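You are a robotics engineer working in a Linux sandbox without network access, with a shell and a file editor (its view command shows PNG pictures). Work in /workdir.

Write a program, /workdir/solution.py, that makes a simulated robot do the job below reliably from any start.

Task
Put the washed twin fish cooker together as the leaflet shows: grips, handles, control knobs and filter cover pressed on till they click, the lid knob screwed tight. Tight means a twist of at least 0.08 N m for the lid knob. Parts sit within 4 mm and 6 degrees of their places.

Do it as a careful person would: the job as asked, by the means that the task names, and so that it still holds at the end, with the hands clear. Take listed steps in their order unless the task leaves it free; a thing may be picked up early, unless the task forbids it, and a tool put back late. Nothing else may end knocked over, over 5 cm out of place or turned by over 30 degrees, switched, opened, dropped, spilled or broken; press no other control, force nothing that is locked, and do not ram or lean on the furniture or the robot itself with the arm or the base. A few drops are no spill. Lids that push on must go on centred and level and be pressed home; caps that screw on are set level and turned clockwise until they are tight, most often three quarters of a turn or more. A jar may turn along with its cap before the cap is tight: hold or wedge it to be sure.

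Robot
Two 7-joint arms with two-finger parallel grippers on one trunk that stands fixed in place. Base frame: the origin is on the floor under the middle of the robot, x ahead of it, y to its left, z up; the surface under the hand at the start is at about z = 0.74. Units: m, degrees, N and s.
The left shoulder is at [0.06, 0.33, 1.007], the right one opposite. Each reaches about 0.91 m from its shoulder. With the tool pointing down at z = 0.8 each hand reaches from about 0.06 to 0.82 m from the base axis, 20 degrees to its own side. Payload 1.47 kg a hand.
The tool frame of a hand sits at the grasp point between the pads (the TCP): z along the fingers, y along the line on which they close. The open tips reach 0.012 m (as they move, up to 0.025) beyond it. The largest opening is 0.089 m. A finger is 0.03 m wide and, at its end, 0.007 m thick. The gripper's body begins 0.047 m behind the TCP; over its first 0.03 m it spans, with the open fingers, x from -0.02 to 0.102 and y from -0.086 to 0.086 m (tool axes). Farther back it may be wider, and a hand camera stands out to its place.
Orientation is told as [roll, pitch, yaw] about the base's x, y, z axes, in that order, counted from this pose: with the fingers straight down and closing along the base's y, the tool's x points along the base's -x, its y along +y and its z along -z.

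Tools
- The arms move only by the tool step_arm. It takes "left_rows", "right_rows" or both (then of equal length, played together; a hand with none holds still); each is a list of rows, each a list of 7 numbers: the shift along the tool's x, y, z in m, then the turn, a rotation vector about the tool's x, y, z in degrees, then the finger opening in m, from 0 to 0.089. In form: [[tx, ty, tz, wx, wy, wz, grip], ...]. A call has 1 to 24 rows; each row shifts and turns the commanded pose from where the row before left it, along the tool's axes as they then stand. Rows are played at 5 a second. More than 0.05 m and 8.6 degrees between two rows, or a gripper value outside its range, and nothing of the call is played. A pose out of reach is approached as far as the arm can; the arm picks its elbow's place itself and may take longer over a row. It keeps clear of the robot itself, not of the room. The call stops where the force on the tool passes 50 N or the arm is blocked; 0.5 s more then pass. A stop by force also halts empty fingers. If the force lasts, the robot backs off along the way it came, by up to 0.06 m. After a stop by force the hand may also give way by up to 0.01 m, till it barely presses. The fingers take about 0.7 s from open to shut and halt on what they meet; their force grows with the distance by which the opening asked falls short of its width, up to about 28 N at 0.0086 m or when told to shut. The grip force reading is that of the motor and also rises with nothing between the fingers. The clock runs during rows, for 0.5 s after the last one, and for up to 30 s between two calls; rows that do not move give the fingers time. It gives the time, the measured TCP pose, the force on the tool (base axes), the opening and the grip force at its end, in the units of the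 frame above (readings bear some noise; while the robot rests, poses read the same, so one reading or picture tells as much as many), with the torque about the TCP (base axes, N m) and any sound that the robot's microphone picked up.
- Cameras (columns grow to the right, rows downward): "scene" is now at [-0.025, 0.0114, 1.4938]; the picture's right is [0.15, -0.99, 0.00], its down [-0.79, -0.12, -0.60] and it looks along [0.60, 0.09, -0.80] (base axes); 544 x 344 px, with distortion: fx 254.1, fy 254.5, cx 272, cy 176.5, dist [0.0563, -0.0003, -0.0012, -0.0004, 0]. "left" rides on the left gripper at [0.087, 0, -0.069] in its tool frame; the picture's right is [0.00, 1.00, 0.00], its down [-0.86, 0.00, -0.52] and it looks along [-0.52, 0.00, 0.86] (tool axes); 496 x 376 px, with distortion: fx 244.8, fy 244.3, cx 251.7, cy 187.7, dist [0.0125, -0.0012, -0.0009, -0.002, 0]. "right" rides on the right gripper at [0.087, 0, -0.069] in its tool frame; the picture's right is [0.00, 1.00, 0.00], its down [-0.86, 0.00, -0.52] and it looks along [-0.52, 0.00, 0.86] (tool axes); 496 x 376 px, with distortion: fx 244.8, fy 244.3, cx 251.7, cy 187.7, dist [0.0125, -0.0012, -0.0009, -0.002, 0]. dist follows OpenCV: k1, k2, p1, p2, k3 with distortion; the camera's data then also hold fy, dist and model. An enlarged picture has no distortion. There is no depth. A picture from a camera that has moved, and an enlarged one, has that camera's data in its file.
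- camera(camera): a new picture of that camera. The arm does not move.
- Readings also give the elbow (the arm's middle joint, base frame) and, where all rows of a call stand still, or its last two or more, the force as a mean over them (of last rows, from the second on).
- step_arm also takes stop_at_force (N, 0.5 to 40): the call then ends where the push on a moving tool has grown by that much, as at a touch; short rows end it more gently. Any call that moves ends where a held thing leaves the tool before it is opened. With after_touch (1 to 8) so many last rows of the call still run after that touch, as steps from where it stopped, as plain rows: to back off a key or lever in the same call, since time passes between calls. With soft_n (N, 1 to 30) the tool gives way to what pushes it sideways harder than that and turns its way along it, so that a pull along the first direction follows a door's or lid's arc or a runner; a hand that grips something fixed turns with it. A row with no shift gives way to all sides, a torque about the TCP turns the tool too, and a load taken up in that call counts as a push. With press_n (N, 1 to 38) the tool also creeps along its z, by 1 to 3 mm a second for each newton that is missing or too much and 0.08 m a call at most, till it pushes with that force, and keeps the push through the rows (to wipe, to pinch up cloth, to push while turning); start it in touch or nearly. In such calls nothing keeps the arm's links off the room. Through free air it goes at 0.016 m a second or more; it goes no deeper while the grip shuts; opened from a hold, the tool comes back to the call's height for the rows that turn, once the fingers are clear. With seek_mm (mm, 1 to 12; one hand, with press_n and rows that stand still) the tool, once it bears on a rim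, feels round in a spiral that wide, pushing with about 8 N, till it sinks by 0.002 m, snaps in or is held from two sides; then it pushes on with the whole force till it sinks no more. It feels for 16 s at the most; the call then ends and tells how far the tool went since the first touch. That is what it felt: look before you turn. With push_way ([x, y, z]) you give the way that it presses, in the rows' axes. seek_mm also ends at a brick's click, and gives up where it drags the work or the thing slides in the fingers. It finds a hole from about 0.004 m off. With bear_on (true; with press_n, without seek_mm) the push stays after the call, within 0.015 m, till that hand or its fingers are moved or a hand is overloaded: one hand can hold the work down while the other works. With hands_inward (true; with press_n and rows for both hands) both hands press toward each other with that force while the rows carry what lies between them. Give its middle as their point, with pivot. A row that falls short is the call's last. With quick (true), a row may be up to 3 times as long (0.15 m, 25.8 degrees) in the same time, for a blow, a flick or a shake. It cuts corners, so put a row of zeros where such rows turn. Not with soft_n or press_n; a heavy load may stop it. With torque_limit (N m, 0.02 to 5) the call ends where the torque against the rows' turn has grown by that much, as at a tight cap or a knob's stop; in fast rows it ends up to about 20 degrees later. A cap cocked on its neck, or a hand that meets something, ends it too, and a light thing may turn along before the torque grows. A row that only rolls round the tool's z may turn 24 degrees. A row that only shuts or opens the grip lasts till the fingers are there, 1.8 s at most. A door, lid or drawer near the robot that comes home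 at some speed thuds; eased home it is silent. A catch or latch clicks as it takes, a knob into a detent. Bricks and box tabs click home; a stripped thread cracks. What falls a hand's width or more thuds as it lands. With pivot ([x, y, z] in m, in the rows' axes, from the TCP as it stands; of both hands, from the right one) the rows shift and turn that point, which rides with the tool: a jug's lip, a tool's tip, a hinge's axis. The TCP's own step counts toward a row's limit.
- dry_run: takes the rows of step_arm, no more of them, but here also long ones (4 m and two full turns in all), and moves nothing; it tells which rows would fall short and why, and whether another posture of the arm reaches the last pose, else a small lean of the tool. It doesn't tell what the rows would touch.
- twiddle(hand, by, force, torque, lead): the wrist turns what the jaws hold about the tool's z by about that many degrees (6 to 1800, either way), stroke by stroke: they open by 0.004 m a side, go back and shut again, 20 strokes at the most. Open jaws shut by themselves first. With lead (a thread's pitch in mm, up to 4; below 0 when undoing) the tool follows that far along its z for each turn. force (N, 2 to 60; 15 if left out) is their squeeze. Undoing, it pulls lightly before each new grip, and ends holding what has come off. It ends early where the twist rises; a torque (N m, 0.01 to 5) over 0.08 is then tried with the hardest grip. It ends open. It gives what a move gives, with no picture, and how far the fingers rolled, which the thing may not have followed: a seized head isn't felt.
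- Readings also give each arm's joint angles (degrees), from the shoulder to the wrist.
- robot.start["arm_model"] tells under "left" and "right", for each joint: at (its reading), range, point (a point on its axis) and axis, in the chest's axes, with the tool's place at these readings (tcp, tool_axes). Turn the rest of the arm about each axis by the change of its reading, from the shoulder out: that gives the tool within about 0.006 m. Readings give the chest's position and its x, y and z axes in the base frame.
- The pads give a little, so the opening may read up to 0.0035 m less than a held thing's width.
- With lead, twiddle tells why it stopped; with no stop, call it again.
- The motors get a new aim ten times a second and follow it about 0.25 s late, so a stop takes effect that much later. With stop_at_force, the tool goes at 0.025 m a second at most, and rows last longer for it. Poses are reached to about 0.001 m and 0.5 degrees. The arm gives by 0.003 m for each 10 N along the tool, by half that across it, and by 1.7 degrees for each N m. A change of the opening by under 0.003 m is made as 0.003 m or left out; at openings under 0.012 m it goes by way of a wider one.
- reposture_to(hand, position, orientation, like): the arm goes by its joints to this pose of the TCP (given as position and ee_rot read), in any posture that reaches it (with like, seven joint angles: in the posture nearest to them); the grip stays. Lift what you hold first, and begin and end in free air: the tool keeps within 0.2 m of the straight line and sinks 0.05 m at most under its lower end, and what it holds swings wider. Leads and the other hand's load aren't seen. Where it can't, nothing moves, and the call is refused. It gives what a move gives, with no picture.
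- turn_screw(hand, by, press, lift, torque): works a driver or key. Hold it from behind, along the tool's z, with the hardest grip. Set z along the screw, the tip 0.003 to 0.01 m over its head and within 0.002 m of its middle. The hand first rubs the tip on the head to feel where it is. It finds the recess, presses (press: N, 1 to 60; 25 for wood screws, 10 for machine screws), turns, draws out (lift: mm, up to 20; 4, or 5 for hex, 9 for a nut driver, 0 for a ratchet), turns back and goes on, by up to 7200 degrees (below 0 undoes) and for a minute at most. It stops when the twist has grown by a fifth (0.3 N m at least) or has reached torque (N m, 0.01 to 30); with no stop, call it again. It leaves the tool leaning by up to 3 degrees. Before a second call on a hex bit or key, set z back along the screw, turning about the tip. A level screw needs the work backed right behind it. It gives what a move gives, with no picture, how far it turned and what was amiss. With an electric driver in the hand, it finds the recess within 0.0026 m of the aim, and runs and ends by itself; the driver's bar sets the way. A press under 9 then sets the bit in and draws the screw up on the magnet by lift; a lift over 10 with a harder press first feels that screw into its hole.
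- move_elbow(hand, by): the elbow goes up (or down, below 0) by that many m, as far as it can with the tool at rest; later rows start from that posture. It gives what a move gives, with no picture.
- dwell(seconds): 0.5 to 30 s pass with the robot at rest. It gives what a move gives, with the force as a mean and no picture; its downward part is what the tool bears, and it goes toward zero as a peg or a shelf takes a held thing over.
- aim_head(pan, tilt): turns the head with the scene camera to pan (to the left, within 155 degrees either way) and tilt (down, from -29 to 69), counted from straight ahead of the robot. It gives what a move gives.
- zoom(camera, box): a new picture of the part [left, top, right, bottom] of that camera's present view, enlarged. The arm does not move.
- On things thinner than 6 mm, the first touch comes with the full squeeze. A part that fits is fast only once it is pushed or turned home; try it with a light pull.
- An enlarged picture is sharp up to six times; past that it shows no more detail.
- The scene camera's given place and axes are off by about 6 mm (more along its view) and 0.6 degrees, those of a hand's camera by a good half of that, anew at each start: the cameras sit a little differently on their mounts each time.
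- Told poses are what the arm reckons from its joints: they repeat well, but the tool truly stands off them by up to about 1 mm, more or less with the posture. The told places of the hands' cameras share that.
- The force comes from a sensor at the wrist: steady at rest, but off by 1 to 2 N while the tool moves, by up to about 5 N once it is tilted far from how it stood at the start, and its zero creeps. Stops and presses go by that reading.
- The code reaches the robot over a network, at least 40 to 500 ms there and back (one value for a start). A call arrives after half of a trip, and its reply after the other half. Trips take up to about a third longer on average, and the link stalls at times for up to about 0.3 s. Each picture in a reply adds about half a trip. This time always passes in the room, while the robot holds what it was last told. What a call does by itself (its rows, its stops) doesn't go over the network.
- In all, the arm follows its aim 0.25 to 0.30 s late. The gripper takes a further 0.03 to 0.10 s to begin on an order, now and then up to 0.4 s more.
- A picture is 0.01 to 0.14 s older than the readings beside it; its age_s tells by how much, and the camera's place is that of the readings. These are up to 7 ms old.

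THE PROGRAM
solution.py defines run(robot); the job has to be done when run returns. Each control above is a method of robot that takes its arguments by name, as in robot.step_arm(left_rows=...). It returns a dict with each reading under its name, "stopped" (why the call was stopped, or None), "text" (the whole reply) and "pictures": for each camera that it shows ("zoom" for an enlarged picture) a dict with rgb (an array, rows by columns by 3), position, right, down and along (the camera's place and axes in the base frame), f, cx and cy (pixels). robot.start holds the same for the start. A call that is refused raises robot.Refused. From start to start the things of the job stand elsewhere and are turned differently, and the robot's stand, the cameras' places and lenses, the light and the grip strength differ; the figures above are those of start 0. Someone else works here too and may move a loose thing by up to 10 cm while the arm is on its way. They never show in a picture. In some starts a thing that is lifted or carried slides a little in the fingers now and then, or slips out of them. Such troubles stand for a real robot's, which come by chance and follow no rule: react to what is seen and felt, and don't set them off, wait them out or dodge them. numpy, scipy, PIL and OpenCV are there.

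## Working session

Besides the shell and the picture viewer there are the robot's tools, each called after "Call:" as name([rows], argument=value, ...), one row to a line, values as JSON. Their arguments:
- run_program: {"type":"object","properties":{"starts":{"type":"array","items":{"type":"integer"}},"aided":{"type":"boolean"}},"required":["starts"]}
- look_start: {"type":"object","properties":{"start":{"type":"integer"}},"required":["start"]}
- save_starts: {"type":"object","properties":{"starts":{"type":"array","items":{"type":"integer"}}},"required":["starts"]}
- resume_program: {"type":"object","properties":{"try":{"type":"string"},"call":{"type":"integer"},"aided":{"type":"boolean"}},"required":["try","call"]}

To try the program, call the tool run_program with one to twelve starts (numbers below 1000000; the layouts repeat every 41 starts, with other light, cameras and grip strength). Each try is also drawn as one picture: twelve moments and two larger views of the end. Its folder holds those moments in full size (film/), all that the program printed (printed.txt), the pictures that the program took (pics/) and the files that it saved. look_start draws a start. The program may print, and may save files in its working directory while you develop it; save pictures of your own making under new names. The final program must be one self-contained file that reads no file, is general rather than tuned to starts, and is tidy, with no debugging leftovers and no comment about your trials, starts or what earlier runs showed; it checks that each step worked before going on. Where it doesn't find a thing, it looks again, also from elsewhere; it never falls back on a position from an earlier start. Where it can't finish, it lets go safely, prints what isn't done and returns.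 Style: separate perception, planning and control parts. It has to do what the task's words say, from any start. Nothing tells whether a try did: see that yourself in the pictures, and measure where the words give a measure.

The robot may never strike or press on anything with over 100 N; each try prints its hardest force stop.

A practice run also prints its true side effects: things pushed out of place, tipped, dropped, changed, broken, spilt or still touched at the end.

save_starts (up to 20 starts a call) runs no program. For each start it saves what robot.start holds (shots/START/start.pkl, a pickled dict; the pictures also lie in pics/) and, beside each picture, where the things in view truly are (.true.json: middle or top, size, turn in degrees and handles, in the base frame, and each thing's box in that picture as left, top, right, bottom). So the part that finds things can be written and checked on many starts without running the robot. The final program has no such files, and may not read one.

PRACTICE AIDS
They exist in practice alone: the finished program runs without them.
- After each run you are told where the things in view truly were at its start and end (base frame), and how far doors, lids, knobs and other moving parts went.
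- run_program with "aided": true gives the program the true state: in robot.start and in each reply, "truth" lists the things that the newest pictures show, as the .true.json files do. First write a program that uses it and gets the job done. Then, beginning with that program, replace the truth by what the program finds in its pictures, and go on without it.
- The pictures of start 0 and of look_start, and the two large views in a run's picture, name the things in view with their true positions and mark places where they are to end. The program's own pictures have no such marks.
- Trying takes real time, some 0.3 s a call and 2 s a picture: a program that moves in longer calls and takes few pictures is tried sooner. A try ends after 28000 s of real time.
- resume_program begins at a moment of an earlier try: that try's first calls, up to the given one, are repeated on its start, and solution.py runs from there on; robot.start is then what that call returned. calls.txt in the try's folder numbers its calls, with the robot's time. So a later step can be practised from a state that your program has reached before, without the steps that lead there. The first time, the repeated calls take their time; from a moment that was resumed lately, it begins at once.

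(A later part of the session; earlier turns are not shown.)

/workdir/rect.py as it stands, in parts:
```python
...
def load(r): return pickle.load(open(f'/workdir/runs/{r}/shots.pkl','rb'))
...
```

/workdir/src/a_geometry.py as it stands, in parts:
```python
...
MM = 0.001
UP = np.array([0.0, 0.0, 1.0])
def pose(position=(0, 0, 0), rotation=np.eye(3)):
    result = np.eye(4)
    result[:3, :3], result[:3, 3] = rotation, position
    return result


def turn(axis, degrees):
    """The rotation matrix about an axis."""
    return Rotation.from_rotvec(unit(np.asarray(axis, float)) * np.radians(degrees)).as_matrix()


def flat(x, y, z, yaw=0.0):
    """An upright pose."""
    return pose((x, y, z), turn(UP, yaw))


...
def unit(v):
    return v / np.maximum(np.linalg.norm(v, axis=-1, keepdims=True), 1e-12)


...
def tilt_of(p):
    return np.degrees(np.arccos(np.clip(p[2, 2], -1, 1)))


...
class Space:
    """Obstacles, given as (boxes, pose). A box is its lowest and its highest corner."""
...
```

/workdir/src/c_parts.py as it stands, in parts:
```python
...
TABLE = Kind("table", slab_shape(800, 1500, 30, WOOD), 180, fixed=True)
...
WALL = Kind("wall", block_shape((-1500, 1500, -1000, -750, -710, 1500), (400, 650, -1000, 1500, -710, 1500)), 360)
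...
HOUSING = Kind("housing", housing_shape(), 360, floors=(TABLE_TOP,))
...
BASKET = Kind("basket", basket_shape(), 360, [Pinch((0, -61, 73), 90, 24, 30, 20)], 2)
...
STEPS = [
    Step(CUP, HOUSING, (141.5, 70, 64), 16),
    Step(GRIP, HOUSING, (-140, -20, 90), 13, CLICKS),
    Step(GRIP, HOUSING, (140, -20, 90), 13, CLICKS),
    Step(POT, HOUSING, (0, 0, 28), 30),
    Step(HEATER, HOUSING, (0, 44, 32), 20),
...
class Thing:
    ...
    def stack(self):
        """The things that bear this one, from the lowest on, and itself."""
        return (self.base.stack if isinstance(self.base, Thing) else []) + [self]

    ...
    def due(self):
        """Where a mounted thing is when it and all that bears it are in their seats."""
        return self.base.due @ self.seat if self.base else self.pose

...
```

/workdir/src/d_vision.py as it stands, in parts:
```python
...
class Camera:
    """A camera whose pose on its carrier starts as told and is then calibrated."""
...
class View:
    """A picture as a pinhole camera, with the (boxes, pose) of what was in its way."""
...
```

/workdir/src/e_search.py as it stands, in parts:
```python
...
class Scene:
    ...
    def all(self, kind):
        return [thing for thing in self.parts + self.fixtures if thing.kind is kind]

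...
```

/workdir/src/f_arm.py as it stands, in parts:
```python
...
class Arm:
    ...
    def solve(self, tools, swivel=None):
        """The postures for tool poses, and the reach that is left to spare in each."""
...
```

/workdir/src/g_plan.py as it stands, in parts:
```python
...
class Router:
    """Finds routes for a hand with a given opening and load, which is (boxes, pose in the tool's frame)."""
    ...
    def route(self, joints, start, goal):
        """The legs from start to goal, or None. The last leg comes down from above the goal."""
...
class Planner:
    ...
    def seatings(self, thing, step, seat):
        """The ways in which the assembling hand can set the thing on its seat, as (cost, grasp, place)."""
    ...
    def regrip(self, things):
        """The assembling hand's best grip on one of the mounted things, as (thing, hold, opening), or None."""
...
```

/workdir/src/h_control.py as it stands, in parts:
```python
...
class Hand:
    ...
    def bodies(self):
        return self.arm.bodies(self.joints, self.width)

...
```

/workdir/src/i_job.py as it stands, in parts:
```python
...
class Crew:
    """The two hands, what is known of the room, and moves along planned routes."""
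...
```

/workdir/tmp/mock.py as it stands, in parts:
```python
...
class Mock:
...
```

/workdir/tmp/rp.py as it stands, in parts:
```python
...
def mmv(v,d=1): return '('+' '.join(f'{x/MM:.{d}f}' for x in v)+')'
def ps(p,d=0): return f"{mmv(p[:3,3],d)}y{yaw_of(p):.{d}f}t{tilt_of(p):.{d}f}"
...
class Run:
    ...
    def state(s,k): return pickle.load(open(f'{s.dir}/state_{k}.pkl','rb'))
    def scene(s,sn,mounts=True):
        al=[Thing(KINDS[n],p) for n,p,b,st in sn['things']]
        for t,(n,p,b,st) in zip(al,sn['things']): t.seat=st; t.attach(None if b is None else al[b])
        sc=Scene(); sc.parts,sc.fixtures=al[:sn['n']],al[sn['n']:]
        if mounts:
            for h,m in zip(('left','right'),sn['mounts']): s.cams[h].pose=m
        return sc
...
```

```bash
cd /workdir; sed -n 205,490p src/c_parts.py
```

```text
    s.solid(-width / 2, width / 2, -depth / 2, depth / 2, 0, thickness)
    xs, ys = np.linspace(12 - width / 2, width / 2 - 12, 12), np.linspace(12 - depth / 2, depth / 2 - 12, 12)
    s.tint(colour, xs, ys[[0, -1]], thickness)
    s.tint(colour, xs[[0, -1]], ys, thickness)
    return s


def block_shape(*boxes):
    s = Shape(8)
    for box in boxes:
        s.solid(*box)
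    return s


@dataclass(frozen=True)
class Pinch:
    """Two opposite faces for the pads, in mm. At yaw 0 they face along the thing's y, at roll 90 along its z.

    A slanted pinch holds a heavy thing by its flange, with the outer fingertip as a prop under it.
    """
    centre: tuple
    yaw: float
    width: float
    length: float
    height: float
    slant: float = 0.0
    roll: float = 0.0

    def offset(self, other):
        """How far it lies from another pinch, or from that one's mirror image if they are slanted."""
        return np.abs(self.centre) - np.abs(other.centre) if self.slant else np.subtract(self.centre, other.centre)


def round_pinches(z, diameter, height):
    return [Pinch((0, 0, z), yaw, diameter, 4, height) for yaw in range(0, 180, 30)]


def box_pinches(z, width, depth, height):
    """Across the middle of a box both ways, and near the ends of its long sides."""
    ends = [(side * (width / 2 - 12), 0, 0, depth) for side in (-1, 1) if width > 50]
    ends += [(0, side * (depth / 2 - 12), 90, width) for side in (-1, 1) if depth > 50]
    return ([Pinch((0, 0, z), 0, depth, min(width, 30), height), Pinch((0, 0, z), 90, width, min(depth, 30), height)]
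            + [Pinch((x, y, z), yaw, across, 24, height) for x, y, yaw, across in ends])


def tumbled(roll, pitch):
    return turn((0, 1, 0), pitch) @ turn((1, 0, 0), roll)


@dataclass(eq=False)
class Kind:
    """A sort of thing. The period is the turn after which it is the same again.

    The rests are the turns about its x axis in which it may lie, the tumbles the further turns about x and y in which
    it may end after a fall. After the turns of its twins it has the same outline, and only its mark tells them apart.
    The yaws are a range that it is known to face in. It may come on a stand.
    """
    name: str
    shape: Shape
    period: float
    pinches: list = ()
    count: int = 1
    rests: tuple = (0,)
    tumbles: tuple = ()
    twins: tuple = ((0, 180),)
    mark: object = None
    floors: tuple = (MAT_TOP, TABLE_TOP)
    yaws: tuple = ()
    pointer: bool = False
    fixed: bool = False
    stand: object = None

    def at_rest(self, place):
        """The pose turned into the nearest attitude in which the thing can lie on a level surface."""
        up, angles = place[2, :3], np.radians(self.rests)[:, None]
        ups = np.vstack([np.cos(angles) * UP + np.sin(angles) * unit(up * (1, 1, 0)), np.eye(3), -np.eye(3)])
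        return stood(place, ups[(ups @ up).argmax()])

    def turned_like(self, place, other):
        """Of the poses in which the thing is the same as in the place, the one that is nearest to the other pose."""
        yaw = yaw_of(inverse(place) @ other)
        return place @ flat(0, 0, 0, yaw - wrapped(yaw, self.period))

    def look_alikes(self, place):
        """The pose, and those in which the thing has the same outline."""
        middle = (self.shape.boxes[:, 0].min(0) + self.shape.boxes[:, 1].max(0)) / 2
        return [place] + [place @ about(middle, tumbled(*twin)) for twin in self.twins if self.mark]


TABLE = Kind("table", slab_shape(800, 1500, 30, WOOD), 180, fixed=True)
WIDE_MAT = Kind("wide mat", slab_shape(370, 450, 8, LIGHT), 180, count=2, floors=(TABLE_TOP,),
                yaws=(-15, 15), fixed=True)
NARROW_MAT = Kind("narrow mat", slab_shape(109, 439, 8, BLUE), 180, floors=(TABLE_TOP,), yaws=(-15, 15), fixed=True)
LEAFLET = Kind("leaflet", slab_shape(420, 297, 2, LIGHT), 360, rests=(60,), floors=(TABLE_TOP,),
               yaws=(-130, -50), fixed=True)
WALL = Kind("wall", block_shape((-1500, 1500, -1000, -750, -710, 1500), (400, 650, -1000, 1500, -710, 1500)), 360)
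UNSEEN = Kind("unseen things", block_shape((-400, 400, -750, 750, 30, 210), (220, 400, -750, 750, 210, 300)), 360)
FINGERS = Kind("fingers", fingers_shape(), 360)
GRIP_MARKS = Kind("pin holes and groove", grip_marks_shape(), 180)
SHAFT_HOLE = Kind("shaft hole", mark_shape(0, 1, circle(4.4)), ROUND)
SOCKET = Kind("socket", mark_shape(0, 1, centred(9.8, 16.2, 0, 0, 45.3)), 360)
SLOTS = Kind("slots", mark_shape(12, -1, *[centred(4.3, 38.3, 0, x) for x in (-17.4, 0, 17.4)]), 180)
MOUTH = Kind("mouth", mark_shape(40, 0, centred(27.6, 37.3)), 180)
STAND = Kind("heater stand", block_shape((-68, 68, 61, 115, 0, 64)), 360)
HOUSING = Kind("housing", housing_shape(), 360, floors=(TABLE_TOP,))
POT = Kind("pot", pot_shape(), 180,
           [Pinch((x, y, 81.4), yaw, 14, 30, 14, -25)
            for x, y, yaw in ((0, 87.3, 0), (0, -87.3, 180), (107.3, 0, -90), (-107.3, 0, 90))])
HEATER = Kind("heater", heater_shape(), 360, [Pinch((0, 88, 113), 0, 48, 30, 30)], tumbles=((-38, 0),), stand=STAND)
LID = Kind("lid", lid_shape(), 360, [Pinch((0, 22, 20), 90, 66, 30, 18)])
FINISHED_LID = Kind("finished lid", finished_lid_shape(), 360,
                    [Pinch((0, 22, 28), 90, 74, 30, 12), Pinch((0, 22, 28), 0, 58, 30, 12)])
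GUARD = Kind("guard", guard_shape(), 180, [Pinch((0, 0, 47), 90, 4, 30, 24)])
BASKET = Kind("basket", basket_shape(), 360, [Pinch((0, -61, 73), 90, 24, 30, 20)], 2)
HANDLE = Kind("handle", handle_shape(), 360,
              [Pinch((0, 45, 9), 90, 24, 30, 18), Pinch((0, 8, 9), 90, 22, 30, 16), Pinch((0, -30, 9), 90, 22, 30, 16),
               Pinch((0, -30, 9), 90, 15.5, 30, 22, roll=90)], 2, tumbles=((0, 90), (0, -90), (180, 0)), mark=SOCKET)
GRIP = Kind("side grip", grip_shape(), 180,
            box_pinches(12, 24, 84, 24) + [Pinch((0, y, 12), 90, 24, 24, 23, roll=90) for y in (-30, 30)],
            2, tumbles=((0, 90), (180, 0)), twins=((0, 90), (0, 180), (0, 270)), mark=GRIP_MARKS)
COVER = Kind("filter cover", cover_shape(), 180, box_pinches(6, 74, 58, 12), tumbles=((180, 0),), mark=SLOTS)
CUP = Kind("drip cup", cup_shape(), 180, box_pinches(31, 33, 43, 18) + box_pinches(9, 33, 43, 18),
           tumbles=((90, 0), (0, 90), (180, 0)), twins=((90, 0), (180, 0), (270, 0)), mark=MOUTH)
GREASE_FILTER = Kind("grease filter", filter_shape(LIGHT), 180, box_pinches(5.5, 57, 41, 7))
CHARCOAL_FILTER = Kind("charcoal filter", filter_shape(DARK), 180, box_pinches(5.5, 57, 41, 7))
RED_KNOB, WHITE_KNOB = (Kind(name, knob_shape(colour), 360, round_pinches(8.5, 30, 17), tumbles=((90, 0), (180, 0)),
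                             mark=SHAFT_HOLE, pointer=True)
                        for name, colour in (("red knob", RED), ("white knob", LIGHT)))
LID_KNOB = Kind("lid knob", lid_knob_shape(), ROUND, round_pinches(21.5, 34, 13) + round_pinches(7.5, 18, 15),
                rests=(0, 180, 62))
PARTS = [HOUSING, POT, HEATER, LID, GUARD, BASKET, HANDLE, COVER, GRIP, CUP, CHARCOAL_FILTER, GREASE_FILTER,
         RED_KNOB, WHITE_KNOB, LID_KNOB]

LIDS = (LID, FINISHED_LID)
BULKY, FLOATING = (POT, HEATER, GUARD, BASKET, *LIDS), (POT, GUARD, BASKET, *LIDS)
RESTS, CLICKS, SCREWS = "rests", "clicks", "screws"


@dataclass(frozen=True)
class Step:
    """One part and its seat in the frame of its base, in mm.

    At entry over the seat it meets pins or a rim. Where the fingers can't follow, it is let go at drop over the seat.
    """
    part: Kind
    base: Kind
    seat: tuple
    entry: float
    joint: str = RESTS
    which: int = 0
    drop: float = 0.0

    @property
    def hover(self):
        return (self.entry - self.drop + 10) * MM


STEPS = [
    Step(CUP, HOUSING, (141.5, 70, 64), 16),
    Step(GRIP, HOUSING, (-140, -20, 90), 13, CLICKS),
    Step(GRIP, HOUSING, (140, -20, 90), 13, CLICKS),
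    Step(POT, HOUSING, (0, 0, 28), 30),
    Step(HEATER, HOUSING, (0, 44, 32), 20),
    Step(RED_KNOB, HEATER, (-38, 88, 128), 10, CLICKS),
    Step(WHITE_KNOB, HEATER, (38, 88, 128), 10, CLICKS),
    Step(GUARD, HOUSING, (0, -5, 46), 5),
    Step(BASKET, HOUSING, (-53, -10, 49), 5),
    Step(BASKET, HOUSING, (53, -10, 49), 5),
    Step(HANDLE, BASKET, (0, -133, 83), 11, CLICKS, 0),
    Step(HANDLE, BASKET, (0, -133, 83), 11, CLICKS, 1),
    Step(LID, POT, LID_SEAT, 7),
    Step(GREASE_FILTER, LID, (0, 22, 10.6), 18.3, drop=17),
    Step(CHARCOAL_FILTER, LID, (0, 22, 19.6), 9.3, drop=8),
    Step(LID_KNOB, LID, LID_KNOB_SEAT, 11, SCREWS),
    Step(COVER, LID, COVER_SEAT, 7, CLICKS),
]
LID_BACK_ON = Step(FINISHED_LID, POT, LID_SEAT, 7)

DOWN = pose(rotation=np.diag([-1.0, 1.0, -1.0]))
WIDEST = 0.089


def tip_reach(opening):
    """How far the fingertips stand beyond the TCP."""
    return np.interp(opening / MM, (0, 15, 30, 45, 60, 75, 89), (24.4, 25.3, 25.2, 23.7, 21.5, 17.4, 12.6)) * MM


def gripper_boxes(opening):
    """The gripper in the tool's frame. The first two boxes are the pads."""
    tip, half = tip_reach(opening) / MM, opening / 2 / MM
    pairs = [(15, half, half + 7.5, tip - 40, tip), (9, half + 7, half + 12, tip - 40, tip - 8),
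             (14, half, half + 22, tip - 62, tip - 33), (9, 40, 58 + 0.63 * half, -92, -42)]
    boxes = [(-x, x, *sorted((side * y0, side * y1)), z0, z1) for x, y0, y1, z0, z1 in pairs for side in (-1, 1)]
    boxes += [(-24, 24, -52, 52, -150, -47), (-53, -24, -20, 20, -122, -82), (24, 72, -8, 8, -125, -75),
              (68, 104, -15, 15, -98, -55), (-48, 48, -48, 48, -260, -150)]
    return np.reshape(boxes, (-1, 3, 2)).transpose(0, 2, 1) * MM


class Thing:
    """One thing in the room. It moves along with its base, which is another thing, a hand or None.

    Its seat is where it belongs in the frame of its base, once it has been mounted.
    """

    def __init__(self, kind, place):
        self.kind, self.base, self.offset = kind, None, place
        self.seat, self.failed = None, []

    @property
    def pose(self):
        return self.offset if self.base is None else self.base.pose @ self.offset

    @pose.setter
    def pose(self, place):
        self.offset = place if self.base is None else inverse(self.base.pose) @ place

    @property
    def boxes(self):
        return self.kind.shape.boxes

    @property
    def hull(self):
        """One box round all of its boxes."""
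        return np.array([[self.boxes[:, 0].min(0), self.boxes[:, 1].max(0)]])

    @property
    def corners(self):
        return apply(self.pose, corners(self.boxes).reshape(-1, 3))

    @property
    def middle(self):
        points = self.corners
        return (points.min(0) + points.max(0)) / 2

    @property
    def bottom(self):
        return self.lowest(self.pose)

    def lowest(self, place):
        return apply(place, corners(self.boxes))[..., 2].min()

    def grounded(self, place, floor):
        return raised(place, floor - self.lowest(place))

    @property
    def stack(self):
        """The things that bear this one, from the lowest on, and itself."""
        return (self.base.stack if isinstance(self.base, Thing) else []) + [self]

    @property
    def due(self):
        """Where a mounted thing is when it and all that bears it are in their seats."""
        return self.base.due @ self.seat if self.base else self.pose

    def attach(self, base):
        place, self.base = self.pose, base
        self.pose = place

    @contextlib.contextmanager
    def supposed_at(self, place):
        base, offset = self.base, self.offset
        self.base, self.offset = None, place
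        try:
            yield
        finally:
            self.base, self.offset = base, offset

    def borne_by(self, things, firmly=False):
        """The first of the things that is this one or bears it, if any. A floating part isn't borne firmly."""
        if self in things:
            return self
        if isinstance(self.base, Thing) and not (firmly and self.kind in FLOATING):
            return self.base.borne_by(things, firmly)
        return None

    def failures(self, grasp):
        """A cost for being like the grasps that have failed on it."""
        return sum(3 * (gap(grasp.hold, hold)[1] < 25) for hold in self.failed)


def merged(thing, riders):
    """One kind for a thing together with what is mounted on it."""
    shape = Shape(0)
    for rider in riders:
        shape.include(rider.kind.shape, inverse(thing.pose) @ rider.pose)
    return Kind(thing.kind.name, shape, 360, floors=thing.kind.floors)
```

```bash
cd /workdir/tmp; export OMP_NUM_THREADS=1 OPENBLAS_NUM_THREADS=1; sed -n 60,120p rp.py; cat > r1.py <<'EOF'
from mock import *
R=Run('045_start30')
def at(k,hp):
    m=Mock(33); crew=Crew(m); S=R.scene(R.state(k)); crew.scene.parts,crew.scene.fixtures=S.parts,S.fixtures; S=crew.scene
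    H=S.all(HOUSING)[0]; H.pose=hp
    S.parts=[p for p in S.parts if p.stack[0] is H or p.kind is STEPS[k if k!='end' else 0].part]; S.fixtures=[f for f in S.fixtures if f.kind in(TABLE,WALL)]
    return crew,S,crew.planner,H
if __name__=='__main__':
    crew,S,P,H=at('end',flat(.6168,.2496,.74,98))
    for b in S.all(BASKET):
        hd=[p for p in S.parts if p.base is b][0]
        for off in (0,-4,-9):
            b.pose=b.due@pose((0,off*MM,0))
            for t in (b,hd):
                w=P.regrip([t]); print(off,t.kind.name,ps(t.pose),w and (ps(w[1]),round(180-tilt_of(t.pose@w[1])),w[2], crew.left.arm.solve(t.pose@w[1])[1]))
                if w:
                    h=crew.left; r=Router(h.arm,Space(P.bodies(h)),w[2]); print('   route',bool(r.route(h.arm.solve(h.home)[0][0],h.home,t.pose@w[1]@pose((0,0,-.045)))))
    o=np.array([.656,.209])-turn(UP,-94)[:2,:2]@(6.1*MM,26.25*MM)
    for k in (4,5,6):
      for d in (0,.01,.02,.03,.04):
        crew,S,P,H=at(k,flat(*(o+d*unit(np.array([.06,.33])-o)),.74,-94)); st=STEPS[k]; t=S.all(st.part)[0]; t.pose=flat(.3,.7,.748,0)
        s=P.seatings(t,st,S.all(st.base)[0].pose@pose(np.array(st.seat)*MM))
        print(st.part.name,d,len(s),s and (round(s[0][0],2),round(180-tilt_of(s[0][2]@s[0][1].hold)),crew.left.arm.solve(s[0][2]@s[0][1].hold)[1]))
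EOF
python r1.py; cut -c1-60 ../runs/046_start38/calls.txt | awk '{print $2,$4}' | sed -n '640,1078p' | awk '{printf "%s:%s ", $1, substr($2,1,3)}'
```

```text
    for t in only or things:
        e=Edges(t,view,things)
        if len(e.local)<1: continue
        pts,g,o,tr=e.measure(reach*MM)
        for p,k in zip(view.project(pts)[0],tr):
            q=(p+0.5)*scale-0.5; cv2.circle(im,(int(q[0]*8),int(q[1]*8)),dot,(0,255,0) if k>0.3 else (0,0,255),-1,cv2.LINE_AA,3)
    return im
def tile(ims,cols,name='tmp/m.png'):
    h=max(i.shape[0] for i in ims); w=max(i.shape[1] for i in ims); rows=-(-len(ims)//cols); out=np.zeros((rows*h,cols*w,3),'u1')
    for k,i in enumerate(ims): out[k//cols*h:k//cols*h+i.shape[0],k%cols*w:k%cols*w+i.shape[1]]=i
    cv2.imwrite('/workdir/'+name,out)
def crop(view,things,thing,px=220,size=None,only=None,plain=False):
    p,d=view.project(thing.middle); r=max(12,(size or np.ptp(thing.corners,axis=0).max()*0.9)*view.f/d); k=px/(2*r)
    v=overlay(view,things,k,only=only or [thing],dot=6) if not plain else cv2.resize(((view.rgb[...,::-1]/255.)**0.7*255).astype('u1'),None,fx=k,fy=k,interpolation=cv2.INTER_CUBIC)
    v=cv2.copyMakeBorder(v,px,px,px,px,0); c=((p+0.5)*k+px).astype(int).clip(px//2,np.array(v.shape[1::-1])-px//2-1)
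    return v[c[1]-px//2:c[1]+px//2,c[0]-px//2:c[0]+px//2].copy()
def survey_views(R):
    end=[int(l.split()[0]) for l in open(R.dir+'/trace.txt') if 'mount left' in l][0]
    return [R.view(n) for n in R.pics(0,end)]
def first_state(R): return R.state(0 if glob.glob(R.dir+'/state_0.pkl') else 'end')
class FakeLink:
    def __init__(s,R): s.readings={**R.C[0][2],'pictures':R.first}
def crew_at(R,n,sn=None):
    """hands, scene and planner as they were after call n"""
    L=FakeLink(R); H=[Hand(L,'left',(0,15,-15),(0.41,0.29,0.15),20),Hand(L,'right',*RIGHT)]
    L.readings=R.readings(n); sn=sn or R.look(n)[3]; S=R.scene(sn)
    for h,m in zip(H,sn['mounts']): h.camera.pose=m
    return H,S,Planner(S,H)
RIGHT=((30,44,17),(0.44,0.09,0.55),90)
1103.5:ste 1103.6:zoo 1104.8:ste 1107.2:ste 1108.2:ste 1109.4:ste 1111.8:ste 1114.2:ste 1117.1:rep 1118.9:ste 1121.4:rep 1123.6:ste 1123.7:cam 1123.8:zoo 1126.1:ste 1128.9:ste 1130.7:ste 1132.0:ste 1135.9:ste 1139.7:ste 1139.7:cam 1141.8:ste 1141.8:cam 1144.7:ste 1146.5:ste 1148.3:ste 1199.9:twi 1260.2:twi 1261.2:ste 1262.4:ste 1263.7:ste 1265.5:rep 1265.6:cam 1265.7:zoo 1267.0:rep 1267.1:cam 1267.2:zoo 1273.4:ste 1276.2:rep 1277.6:ste 1280.4:ste 1281.5:ste 1283.4:ste 1284.6:ste 1285.7:ste 1286.9:ste 1288.1:ste 1290.5:rep 1290.6:cam 1290.7:zoo 1292.2:rep 1292.2:cam 1292.3:zoo 1300.8:rep 1301.9:ste 1304.7:ste 1305.7:ste 1307.7:ste 1308.7:ste 1309.7:ste 1310.9:ste 1312.3:ste 1314.7:rep 1314.8:cam 1314.9:zoo 1316.2:rep 1316.2:cam 1316.3:zoo 1325.5:rep 1326.4:ste 1328.4:rep 1330.8:rep 1333.2:ste 1333.3:cam 1333.4:zoo 1335.5:ste 1338.3:ste 1340.0:ste 1341.3:ste 1345.5:ste 1347.4:ste 1347.5:zoo 1348.9:ste 1351.2:ste 1352.2:ste 1353.3:ste 1354.3:ste 1355.3:ste 1359.0:ste 1362.6:rep 1363.8:ste 1366.3:rep 1368.7:ste 1368.8:cam 1368.9:zoo 1371.0:ste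 1373.7:ste 1375.3:ste 1376.7:ste 1381.7:ste 1381.8:cam 1383.9:ste 1384.0:cam 1386.3:ste 1387.3:ste 1389.1:ste 1389.2:cam 1390.3:ste 1392.1:ste 1393.0:ste 1393.1:cam 1397.4:ste 1397.4:cam 1398.7:ste 1400.8:ste 1401.8:ste 1401.9:cam 1403.1:ste 1405.2:ste 1406.4:ste 1406.5:cam 1407.8:ste 1407.8:cam 1410.2:ste 1411.2:ste 1412.2:ste 1414.0:ste 1414.1:cam 1415.1:ste 1416.9:ste 1417.9:ste 1418.0:cam 1422.2:ste 1422.3:cam 1423.6:ste 1425.6:ste 1426.6:ste 1426.7:cam 1427.9:ste 1428.9:ste 1429.9:ste 1430.0:cam 1432.4:ste 1433.4:ste 1433.4:cam 1434.7:ste 1434.7:cam 1437.5:ste 1439.3:ste 1441.1:ste 1442.1:ste 1443.5:ste 1444.5:ste 1446.7:ste 1446.7:cam 1446.8:zoo 1448.1:rep 1448.1:cam 1448.2:zoo 1455.0:ste 1457.8:rep 1459.1:ste 1461.9:ste 1462.9:ste 1465.1:ste 1466.1:ste 1467.1:ste 1468.3:ste 1469.3:ste 1470.5:ste 1472.9:rep 1473.0:cam 1473.1:zoo 1474.4:rep 1474.4:cam 1474.5:zoo 1483.1:rep 1484.3:ste 1487.0:ste 1488.0:ste 1490.2:ste 1491.4:ste 1492.4:ste 1493.6:ste 1494.8:ste 1497.3:rep 1497.3:cam 1497.4:zoo 1498.7:rep 1499.7:ste 1499.8:cam 1499.9:zoo 1508.0:rep 1509.4:ste 1512.1:ste 1513.1:ste 1514.3:ste 1515.3:ste 1516.3:ste 1517.5:ste 1518.5:ste 1519.5:ste 1520.7:ste 1523.0:rep 1523.1:cam 1523.2:zoo 1524.6:rep 1524.7:cam 1524.8:zoo 1533.8:ste 1536.5:rep 1538.5:ste 1538.5:cam 1538.6:cam 1541.9:ste 1544.7:ste 1546.4:ste 1548.9:ste 1552.3:ste 1555.7:ste 1557.5:ste 1557.6:cam 1559.2:ste 1561.5:ste 1562.5:ste 1563.7:ste 1566.0:ste 1568.5:rep 1570.3:ste 1570.3:cam 1571.8:rep 1571.8:cam 1575.5:rep 1576.5:ste 1576.5:zoo 1577.6:ste 1579.0:rep 1580.0:ste 1580.0:zoo 1582.4:ste 1583.4:ste 1586.0:rep 1589.2:ste 1589.2:cam 1589.3:cam 1594.7:ste 1596.5:ste 1598.0:ste 1599.5:ste 1600.5:ste 1602.7:ste 1604.5:rep 1604.6:cam 1604.7:cam 1606.2:rep 1606.2:cam 1606.3:cam 1608.3:rep 1610.1:ste 1610.2:cam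 1610.3:cam 1642.0:rep 1644.1:ste 1644.1:cam 1644.2:cam 1645.5:ste 1646.7:rep 1647.9:ste 1648.0:cam 1648.1:cam 1649.3:ste 1650.6:rep 1651.8:ste 1651.9:cam 1652.0:cam 1683.2:ste 1685.5:rep 1687.3:ste 1687.3:cam 1688.8:rep 1688.8:cam 1692.8:ste 1695.0:rep 1697.1:ste 1697.2:cam 1697.3:cam 1700.9:ste 1703.7:ste 1704.7:ste 1706.2:ste 1707.7:ste 1711.1:ste 1714.5:ste 1714.6:cam 1716.0:ste 1720.3:ste 1720.3:cam 1723.4:ste 1724.4:ste 1725.6:ste 1727.8:ste 1727.9:cam 1729.4:rep 1729.4:cam 1734.0:ste 1736.9:rep 1738.1:ste 1740.9:ste 1742.0:ste 1744.0:ste 1745.0:ste 1746.0:ste 1747.2:ste 1748.5:ste 1750.9:rep 1751.0:cam 1751.1:zoo 1753.2:rep 1753.2:cam 1753.3:zoo 1762.0:rep 1763.2:ste 1766.0:ste 1767.0:ste 1769.0:ste 1770.0:ste 1771.0:ste 1772.2:ste 1773.4:ste 1775.8:rep 1775.9:cam 1776.0:zoo 1777.5:rep 1777.5:cam 1777.6:zoo 1786.1:ste 1788.8:rep 1790.7:ste 1790.8:cam 1790.9:cam 1795.9:ste 1797.4:ste 1799.9:ste 1803.3:ste 1806.7:ste 1808.6:ste 1808.6:cam 1810.1:ste 1811.1:ste 1812.1:ste 1814.4:ste 1815.4:ste 1816.6:ste 1819.0:ste 1820.7:rep 1821.7:ste 1821.8:cam 1823.1:rep 1823.2:cam 1826.9:rep 1827.9:ste 1827.9:zoo 1829.0:ste 1831.0:rep 1832.0:ste 1832.1:zoo 1834.2:ste 1835.3:ste 1837.3:rep 1840.3:ste 1840.3:cam 1840.4:cam 1843.8:ste 1846.6:ste 1848.3:ste 1849.7:ste 1853.1:ste 1856.5:ste 1856.6:cam 1861.3:ste 1861.3:cam 1864.6:ste 1865.6:ste 1866.8:ste 1869.0:ste 1869.1:cam 1870.5:rep 1870.6:cam 1875.0:ste 1877.8:rep 1879.0:ste 1881.8:ste 1882.8:ste 1883.7:ste 1884.7:ste 1886.7:ste 1887.7:ste 1888.7:ste 1889.7:ste 1890.9:ste 1892.1:ste 1894.5:rep 1894.6:cam 1894.7:zoo 1896.0:rep 1896.1:cam 1896.2:zoo 1904.2:rep 1905.4:ste 1908.2:ste 1909.3:ste 1911.5:ste 1912.7:ste 1913.7:ste 1914.9:ste 1916.3:ste 1918.7:rep 1918.8:cam 1918.9:zoo 1920.2:rep 1920.2:cam 1920.3:zoo 1928.4:rep 1929.6:ste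 1932.4:ste 1933.4:ste 1935.4:ste 1936.4:ste 1937.4:ste 1938.7:ste 1940.0:ste 1942.5:rep 1942.5:cam 1942.6:zoo 1944.1:rep 1944.1:cam 1944.2:zoo 1950.6:rep 1951.6:ste Traceback (most recent call last):
  File "/workdir/tmp/r1.py", line 9, in <module>
    crew,S,P,H=at('end',flat(.6168,.2496,.74,98))
               ~~^^^^^^^^^^^^^^^^^^^^^^^^^^^^^^^^
  File "/workdir/tmp/r1.py", line 5, in at
    H=S.all(HOUSING)[0]; H.pose=hp
      ~~~~~~~~~~~~~~^^^
IndexError: list index out of range
```

```bash
cd /workdir/tmp; export OMP_NUM_THREADS=1 OPENBLAS_NUM_THREADS=1; sed -i "s/^exec(dev.source('i')) if.*/exec(open('\/workdir\/src\/i_job.py').read())/" mock.py; python r1.py; ls ../runs/046_start38/pics/*.png | wc -l;  ls ../runs/046_start38/pics/*.png | tail -60 | xargs -n1 basename | tr '\n' ' '; grep -c "camera\|zoom" ../runs/046_start38/calls.txt; sed -n 1,75p ../src/d_vision.py
```

```text
heater 0 0 []
heater 0.01 42 (np.float64(1.11), 10, array([0.01113082]))
heater 0.02 124 (np.float64(0.46), 0, array([0.01783179]))
heater 0.03 152 (np.float64(0.0), 0, array([0.0275969]))
heater 0.04 170 (np.float64(0.0), 0, array([0.03735443]))
288
788_zoom.png 794_left.png 796_left.png 800_left.png 804_left.png 806_left.png 811_left.png 815_left.png 817_left.png 822_left.png 826_left.png 828_left.png 832_left.png 836_left.png 839_left.png 841_left.png 849_left.png 850_zoom.png 852_left.png 853_zoom.png 866_left.png 867_zoom.png 869_left.png 870_zoom.png 882_left.png 883_zoom.png 886_left.png 887_zoom.png 900_left.png 901_zoom.png 903_left.png 904_zoom.png 908_left.png 909_left.png 917_left.png 926_left.png 928_left.png 931_zoom.png 935_zoom.png 940_left.png 941_left.png 949_left.png 950_left.png 952_left.png 953_left.png 956_left.png 957_left.png 961_left.png 962_left.png 966_left.png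 967_left.png 971_left.png 972_left.png 976_left.png 978_left.png 982_left.png 983_left.png 991_left.png 994_left.png 999_left.png 285


# ======================================================================================
# Perception: finding the things in pictures and measuring their poses
# ======================================================================================


def camera_pose(picture):
    axes = Rotation.from_matrix(np.array([picture["right"], picture["down"], picture["along"]]).T)
    return pose(picture["position"], axes.as_matrix())


class Camera:
    """A camera whose pose on its carrier starts as told and is then calibrated."""

    def __init__(self, picture, carrier):
        self.pose = inverse(carrier) @ camera_pose(picture)
        self.f = picture["f"]
        self.size = np.array(picture["rgb"].shape[1::-1])
        self.centre = np.array([picture["cx"], picture["cy"]])

    def box_around(self, points, carrier):
        """The part of the picture to enlarge for these points; None if that would gain little."""
        local = apply(inverse(carrier @ self.pose), points)
        pixels = self.centre + self.f * local[:, :2] / np.maximum(local[:, 2:], 1e-3)
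        low, high = pixels.min(0), pixels.max(0)
        share = max(((high - low + 40) / self.size).max(), 0.25)
        if share > 0.8:
            return None
        corner = np.clip((low + high - share * self.size) / 2, 0, (1 - share) * self.size)
        return np.r_[corner, corner + share * self.size].round().astype(int).tolist()


class View:
    """A picture as a pinhole camera, with the (boxes, pose) of what was in its way."""

    def __init__(self, picture, camera, carrier, blockers=()):
        self.camera, self.carrier, self.blockers = camera, carrier, list(blockers)
        rgb = np.ascontiguousarray(picture["rgb"])
        self.f = picture["f"]
        self.centre = np.array([picture["cx"], picture["cy"]]) - 0.5
        self.size = np.array(rgb.shape[1::-1])
        self.pinhole = np.array([[self.f, 0, self.centre[0]], [0, self.f, self.centre[1]], [0, 0, 1]])
        self.whole = "dist" in picture
        if self.whole:
            lens = self.pinhole.copy()
            lens[1, 1] = picture.get("fy", self.f)
            maps = cv2.initUndistortRectifyMap(lens, np.array(picture["dist"], float), None, self.pinhole,
                                               rgb.shape[1::-1], cv2.CV_32FC1)
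            rgb = cv2.remap(rgb, *maps, cv2.INTER_CUBIC, borderMode=cv2.BORDER_REPLICATE)
        self.rgb = rgb
        self.smooth = cv2.GaussianBlur(np.sqrt(rgb.astype(np.float32) + 8) * 16, (0, 0), 0.8)
        self.white = np.percentile(rgb.mean(2), 85)
        self.place()

    def place(self, error=np.zeros(6)):
        self.pose = nudged(self.carrier @ self.camera.pose, error)
        self.eye = self.pose[:3, 3]

    def in_carrier(self):
        """The same view in its carrier's frame, with nothing in its way."""
        view = copy.copy(self)
        view.carrier, view.blockers = np.eye(4), []
        view.place()
        return view

    def project(self, points):
        """Pixels and depths of points."""
        local = (np.asarray(points) - self.eye) @ self.pose[:3, :3]
        depth = np.maximum(local[..., 2:], 1e-3)
        return self.centre + self.f * local[..., :2] / depth, depth[..., 0]

    def inside(self, pixels, margin=3):
        return ((pixels >= margin) & (pixels <= self.size - 1 - margin)).all(-1)
Traceback (most recent call last):
  File "/workdir/tmp/r1.py", line 21, in <module>
    crew,S,P,H=at(k,flat(*(o+d*unit(np.array([.06,.33])-o)),.74,-94)); st=STEPS[k]; t=S.all(st.part)[0]; t.pose=flat(.3,.7,.748,0)
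               ~~^^^^^^^^^^^^^^^^^^^^^^^^^^^^^^^^^^^^^^^^^^^^^^^^^^^^
  File "/workdir/tmp/r1.py", line 4, in at
    m=Mock(33); crew=Crew(m); S=R.scene(R.state(k)); crew.scene.parts,crew.scene.fixtures=S.parts,S.fixtures; S=crew.scene
                                        ~~~~~~~^^^
  File "/workdir/tmp/rp.py", line 47, in state
    def state(s,k): return pickle.load(open(f'{s.dir}/state_{k}.pkl','rb'))
                                       ~~~~^^^^^^^^^^^^^^^^^^^^^^^^^^^^^^^
FileNotFoundError: [Errno 2] No such file or directory: '/workdir/runs/045_start30/state_5.pkl'
```

```bash
cd /workdir/tmp; export OMP_NUM_THREADS=1 OPENBLAS_NUM_THREADS=1; ls ../runs/045_start2*/state_16.pkl; ls ../runs/046_start38/pics/*.png | xargs -n1 basename | sort -n | awk -F_ '$1>480' | tr '\n' ' '; cat > f1.py <<'EOF'
from mock import *
from PIL import Image
def fview(run,n):
    f=glob.glob(f'/workdir/runs/{run}/pics/{n:03d}_*.png')[0]; p=json.load(open(f[:-3]+'json')); p['rgb']=np.array(Image.open(f).convert('RGB'))
    return View(p,Camera(p,np.eye(4)),np.eye(4))
def fpics(run): return sorted(int(f.split('/')[-1].split('_')[0]) for f in glob.glob(f'/workdir/runs/{run}/pics/*.png'))
if __name__=='__main__':
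    run='046_start38'
    for n in fpics(run):
        if n>440:
            v=fview(run,n)
            if abs(v.eye[2]-1.16)<0.01: print(n,mmv(v.eye,0),round(v.f),end=' | ')
EOF
python f1.py
```

```text
../runs/045_start20/state_16.pkl
../runs/045_start22/state_16.pkl
../runs/045_start23/state_16.pkl
../runs/045_start24/state_16.pkl
../runs/045_start25/state_16.pkl
../runs/045_start26/state_16.pkl
../runs/045_start27/state_16.pkl
../runs/045_start28/state_16.pkl
../runs/045_start29/state_16.pkl
481_left.png 490_left.png 491_zoom.png 493_left.png 494_zoom.png 499_left.png 500_zoom.png 507_left.png 510_left.png 514_zoom.png 518_zoom.png 520_left.png 524_left.png 533_left.png 534_zoom.png 536_left.png 537_zoom.png 540_zoom.png 544_zoom.png 549_left.png 550_left.png 555_left.png 559_left.png 564_left.png 566_left.png 572_right.png 573_zoom.png 579_zoom.png 590_left.png 591_zoom.png 598_left.png 601_left.png 606_left.png 607_zoom.png 609_left.png 610_zoom.png 625_left.png 626_zoom.png 628_left.png 629_zoom.png 635_right.png 636_zoom.png 645_zoom.png 656_left.png 657_zoom.png 663_left.png 666_left.png 673_left.png 674_zoom.png 676_left.png 677_zoom.png 683_right.png 684_zoom.png 692_zoom.png 703_left.png 704_zoom.png 711_left.png 713_left.png 725_left.png 726_zoom.png 728_left.png 729_zoom.png 741_left.png 742_zoom.png 744_left.png 745_zoom.png 756_left.png 757_zoom.png 759_left.png 760_zoom.png 767_right.png 768_zoom.png 775_zoom.png 787_left.png 788_zoom.png 794_left.png 796_left.png 800_left.png 804_left.png 806_left.png 811_left.png 815_left.png 817_left.png 822_left.png 826_left.png 828_left.png 832_left.png 836_left.png 839_left.png 841_left.png 849_left.png 850_zoom.png 852_left.png 853_zoom.png 866_left.png 867_zoom.png 869_left.png 870_zoom.png 882_left.png 883_zoom.png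 886_left.png 887_zoom.png 900_left.png 901_zoom.png 903_left.png 904_zoom.png 908_left.png 909_left.png 917_left.png 926_left.png 928_left.png 931_zoom.png 935_zoom.png 940_left.png 941_left.png 949_left.png 950_left.png 952_left.png 953_left.png 956_left.png 957_left.png 961_left.png 962_left.png 966_left.png 967_left.png 971_left.png 972_left.png 976_left.png 978_left.png 982_left.png 983_left.png 991_left.png 994_left.png 999_left.png 1001_left.png 1014_left.png 1015_zoom.png 1017_left.png 1018_zoom.png 1029_left.png 1030_zoom.png 1032_left.png 1033_zoom.png 1037_left.png 1038_left.png 1045_left.png 1055_left.png 1057_left.png 1061_zoom.png 1065_zoom.png 1070_left.png 1071_left.png 1078_left.png 1080_left.png 1085_left.png 1087_left.png 1102_left.png 1103_zoom.png 1105_left.png 1106_zoom.png 1117_left.png 1118_zoom.png 1120_left.png 1121_zoom.png 1133_left.png 1134_zoom.png 1136_left.png 1137_zoom.png 449 (546 202 1155) 245 | 451 (454 335 1156) 315 | 490 (591 202 1155) 245 | 491 (591 202 1155) 574 | 493 (497 333 1155) 245 | 494 (497 333 1155) 537 | 533 (591 201 1155) 245 | 534 (591 201 1155) 592 | 536 (498 334 1155) 245 | 537 (498 333 1155) 538 | 564 (591 200 1154) 245 | 566 (497 333 1155) 245 | 606 (590 202 1155) 245 | 607 (591 202 1155) 976 | 609 (497 334 1155) 245 | 610 (497 334 1155) 981 | 625 (592 201 1155) 245 | 626 (592 201 1155) 578 | 628 (499 333 1155) 245 | 629 (499 333 1155) 534 | 673 (593 201 1155) 245 | 674 (593 201 1155) 976 | 676 (498 334 1154) 245 | 677 (498 334 1154) 981 | 725 (591 201 1155) 245 | 726 (591 201 1155) 978 | 728 (498 335 1155) 245 | 729 (498 335 1155) 982 | 741 (591 202 1154) 245 | 742 (592 201 1154) 577 | 744 (498 334 1154) 245 | 745 (498 334 1154) 534 | 756 (591 201 1155) 245 | 757 (591 201 1155) 578 | 759 (498 334 1156) 245 | 760 (498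 334 1155) 537 | 849 (590 201 1155) 245 | 850 (590 202 1155) 805 | 852 (498 334 1155) 245 | 853 (498 334 1155) 869 | 866 (592 202 1155) 245 | 867 (592 202 1155) 574 | 869 (497 334 1155) 245 | 870 (498 334 1155) 540 | 882 (591 202 1155) 245 | 883 (591 201 1155) 581 | 886 (500 334 1154) 245 | 887 (500 334 1154) 531 | 900 (591 200 1155) 245 | 901 (592 200 1155) 588 | 903 (498 334 1154) 245 | 904 (498 334 1155) 536 | 926 (591 201 1155) 245 | 928 (498 334 1154) 245 | 976 (591 203 1155) 245 | 978 (498 334 1155) 245 | 999 (592 202 1155) 245 | 1001 (497 333 1155) 245 | 1014 (591 201 1154) 245 | 1015 (591 201 1154) 574 | 1017 (498 333 1155) 245 | 1018 (498 333 1155) 531 | 1029 (592 201 1154) 245 | 1030 (592 201 1154) 574 | 1032 (498 335 1154) 245 | 1033 (498 335 1154) 531 | 1055 (592 200 1154) 245 | 1057 (498 334 1156) 245 | 1085 (593 201 1155) 245 | 1087 (498 335 1155) 245 | 1102 (592 202 1155) 245 | 1103 (592 202 1155) 578 | 1105 (497 335 1155) 245 | 1106 (498 335 1154) 541 | 1117 (593 201 1155) 245 | 1118 (593 201 1155) 577 | 1120 (498 334 1156) 245 | 1121 (498 334 1155) 540 | 1133 (592 201 1155) 245 | 1134 (592 201 1155) 578 | 1136 (499 333 1155) 245 | 1137 (499 333 1155) 537 | 
```

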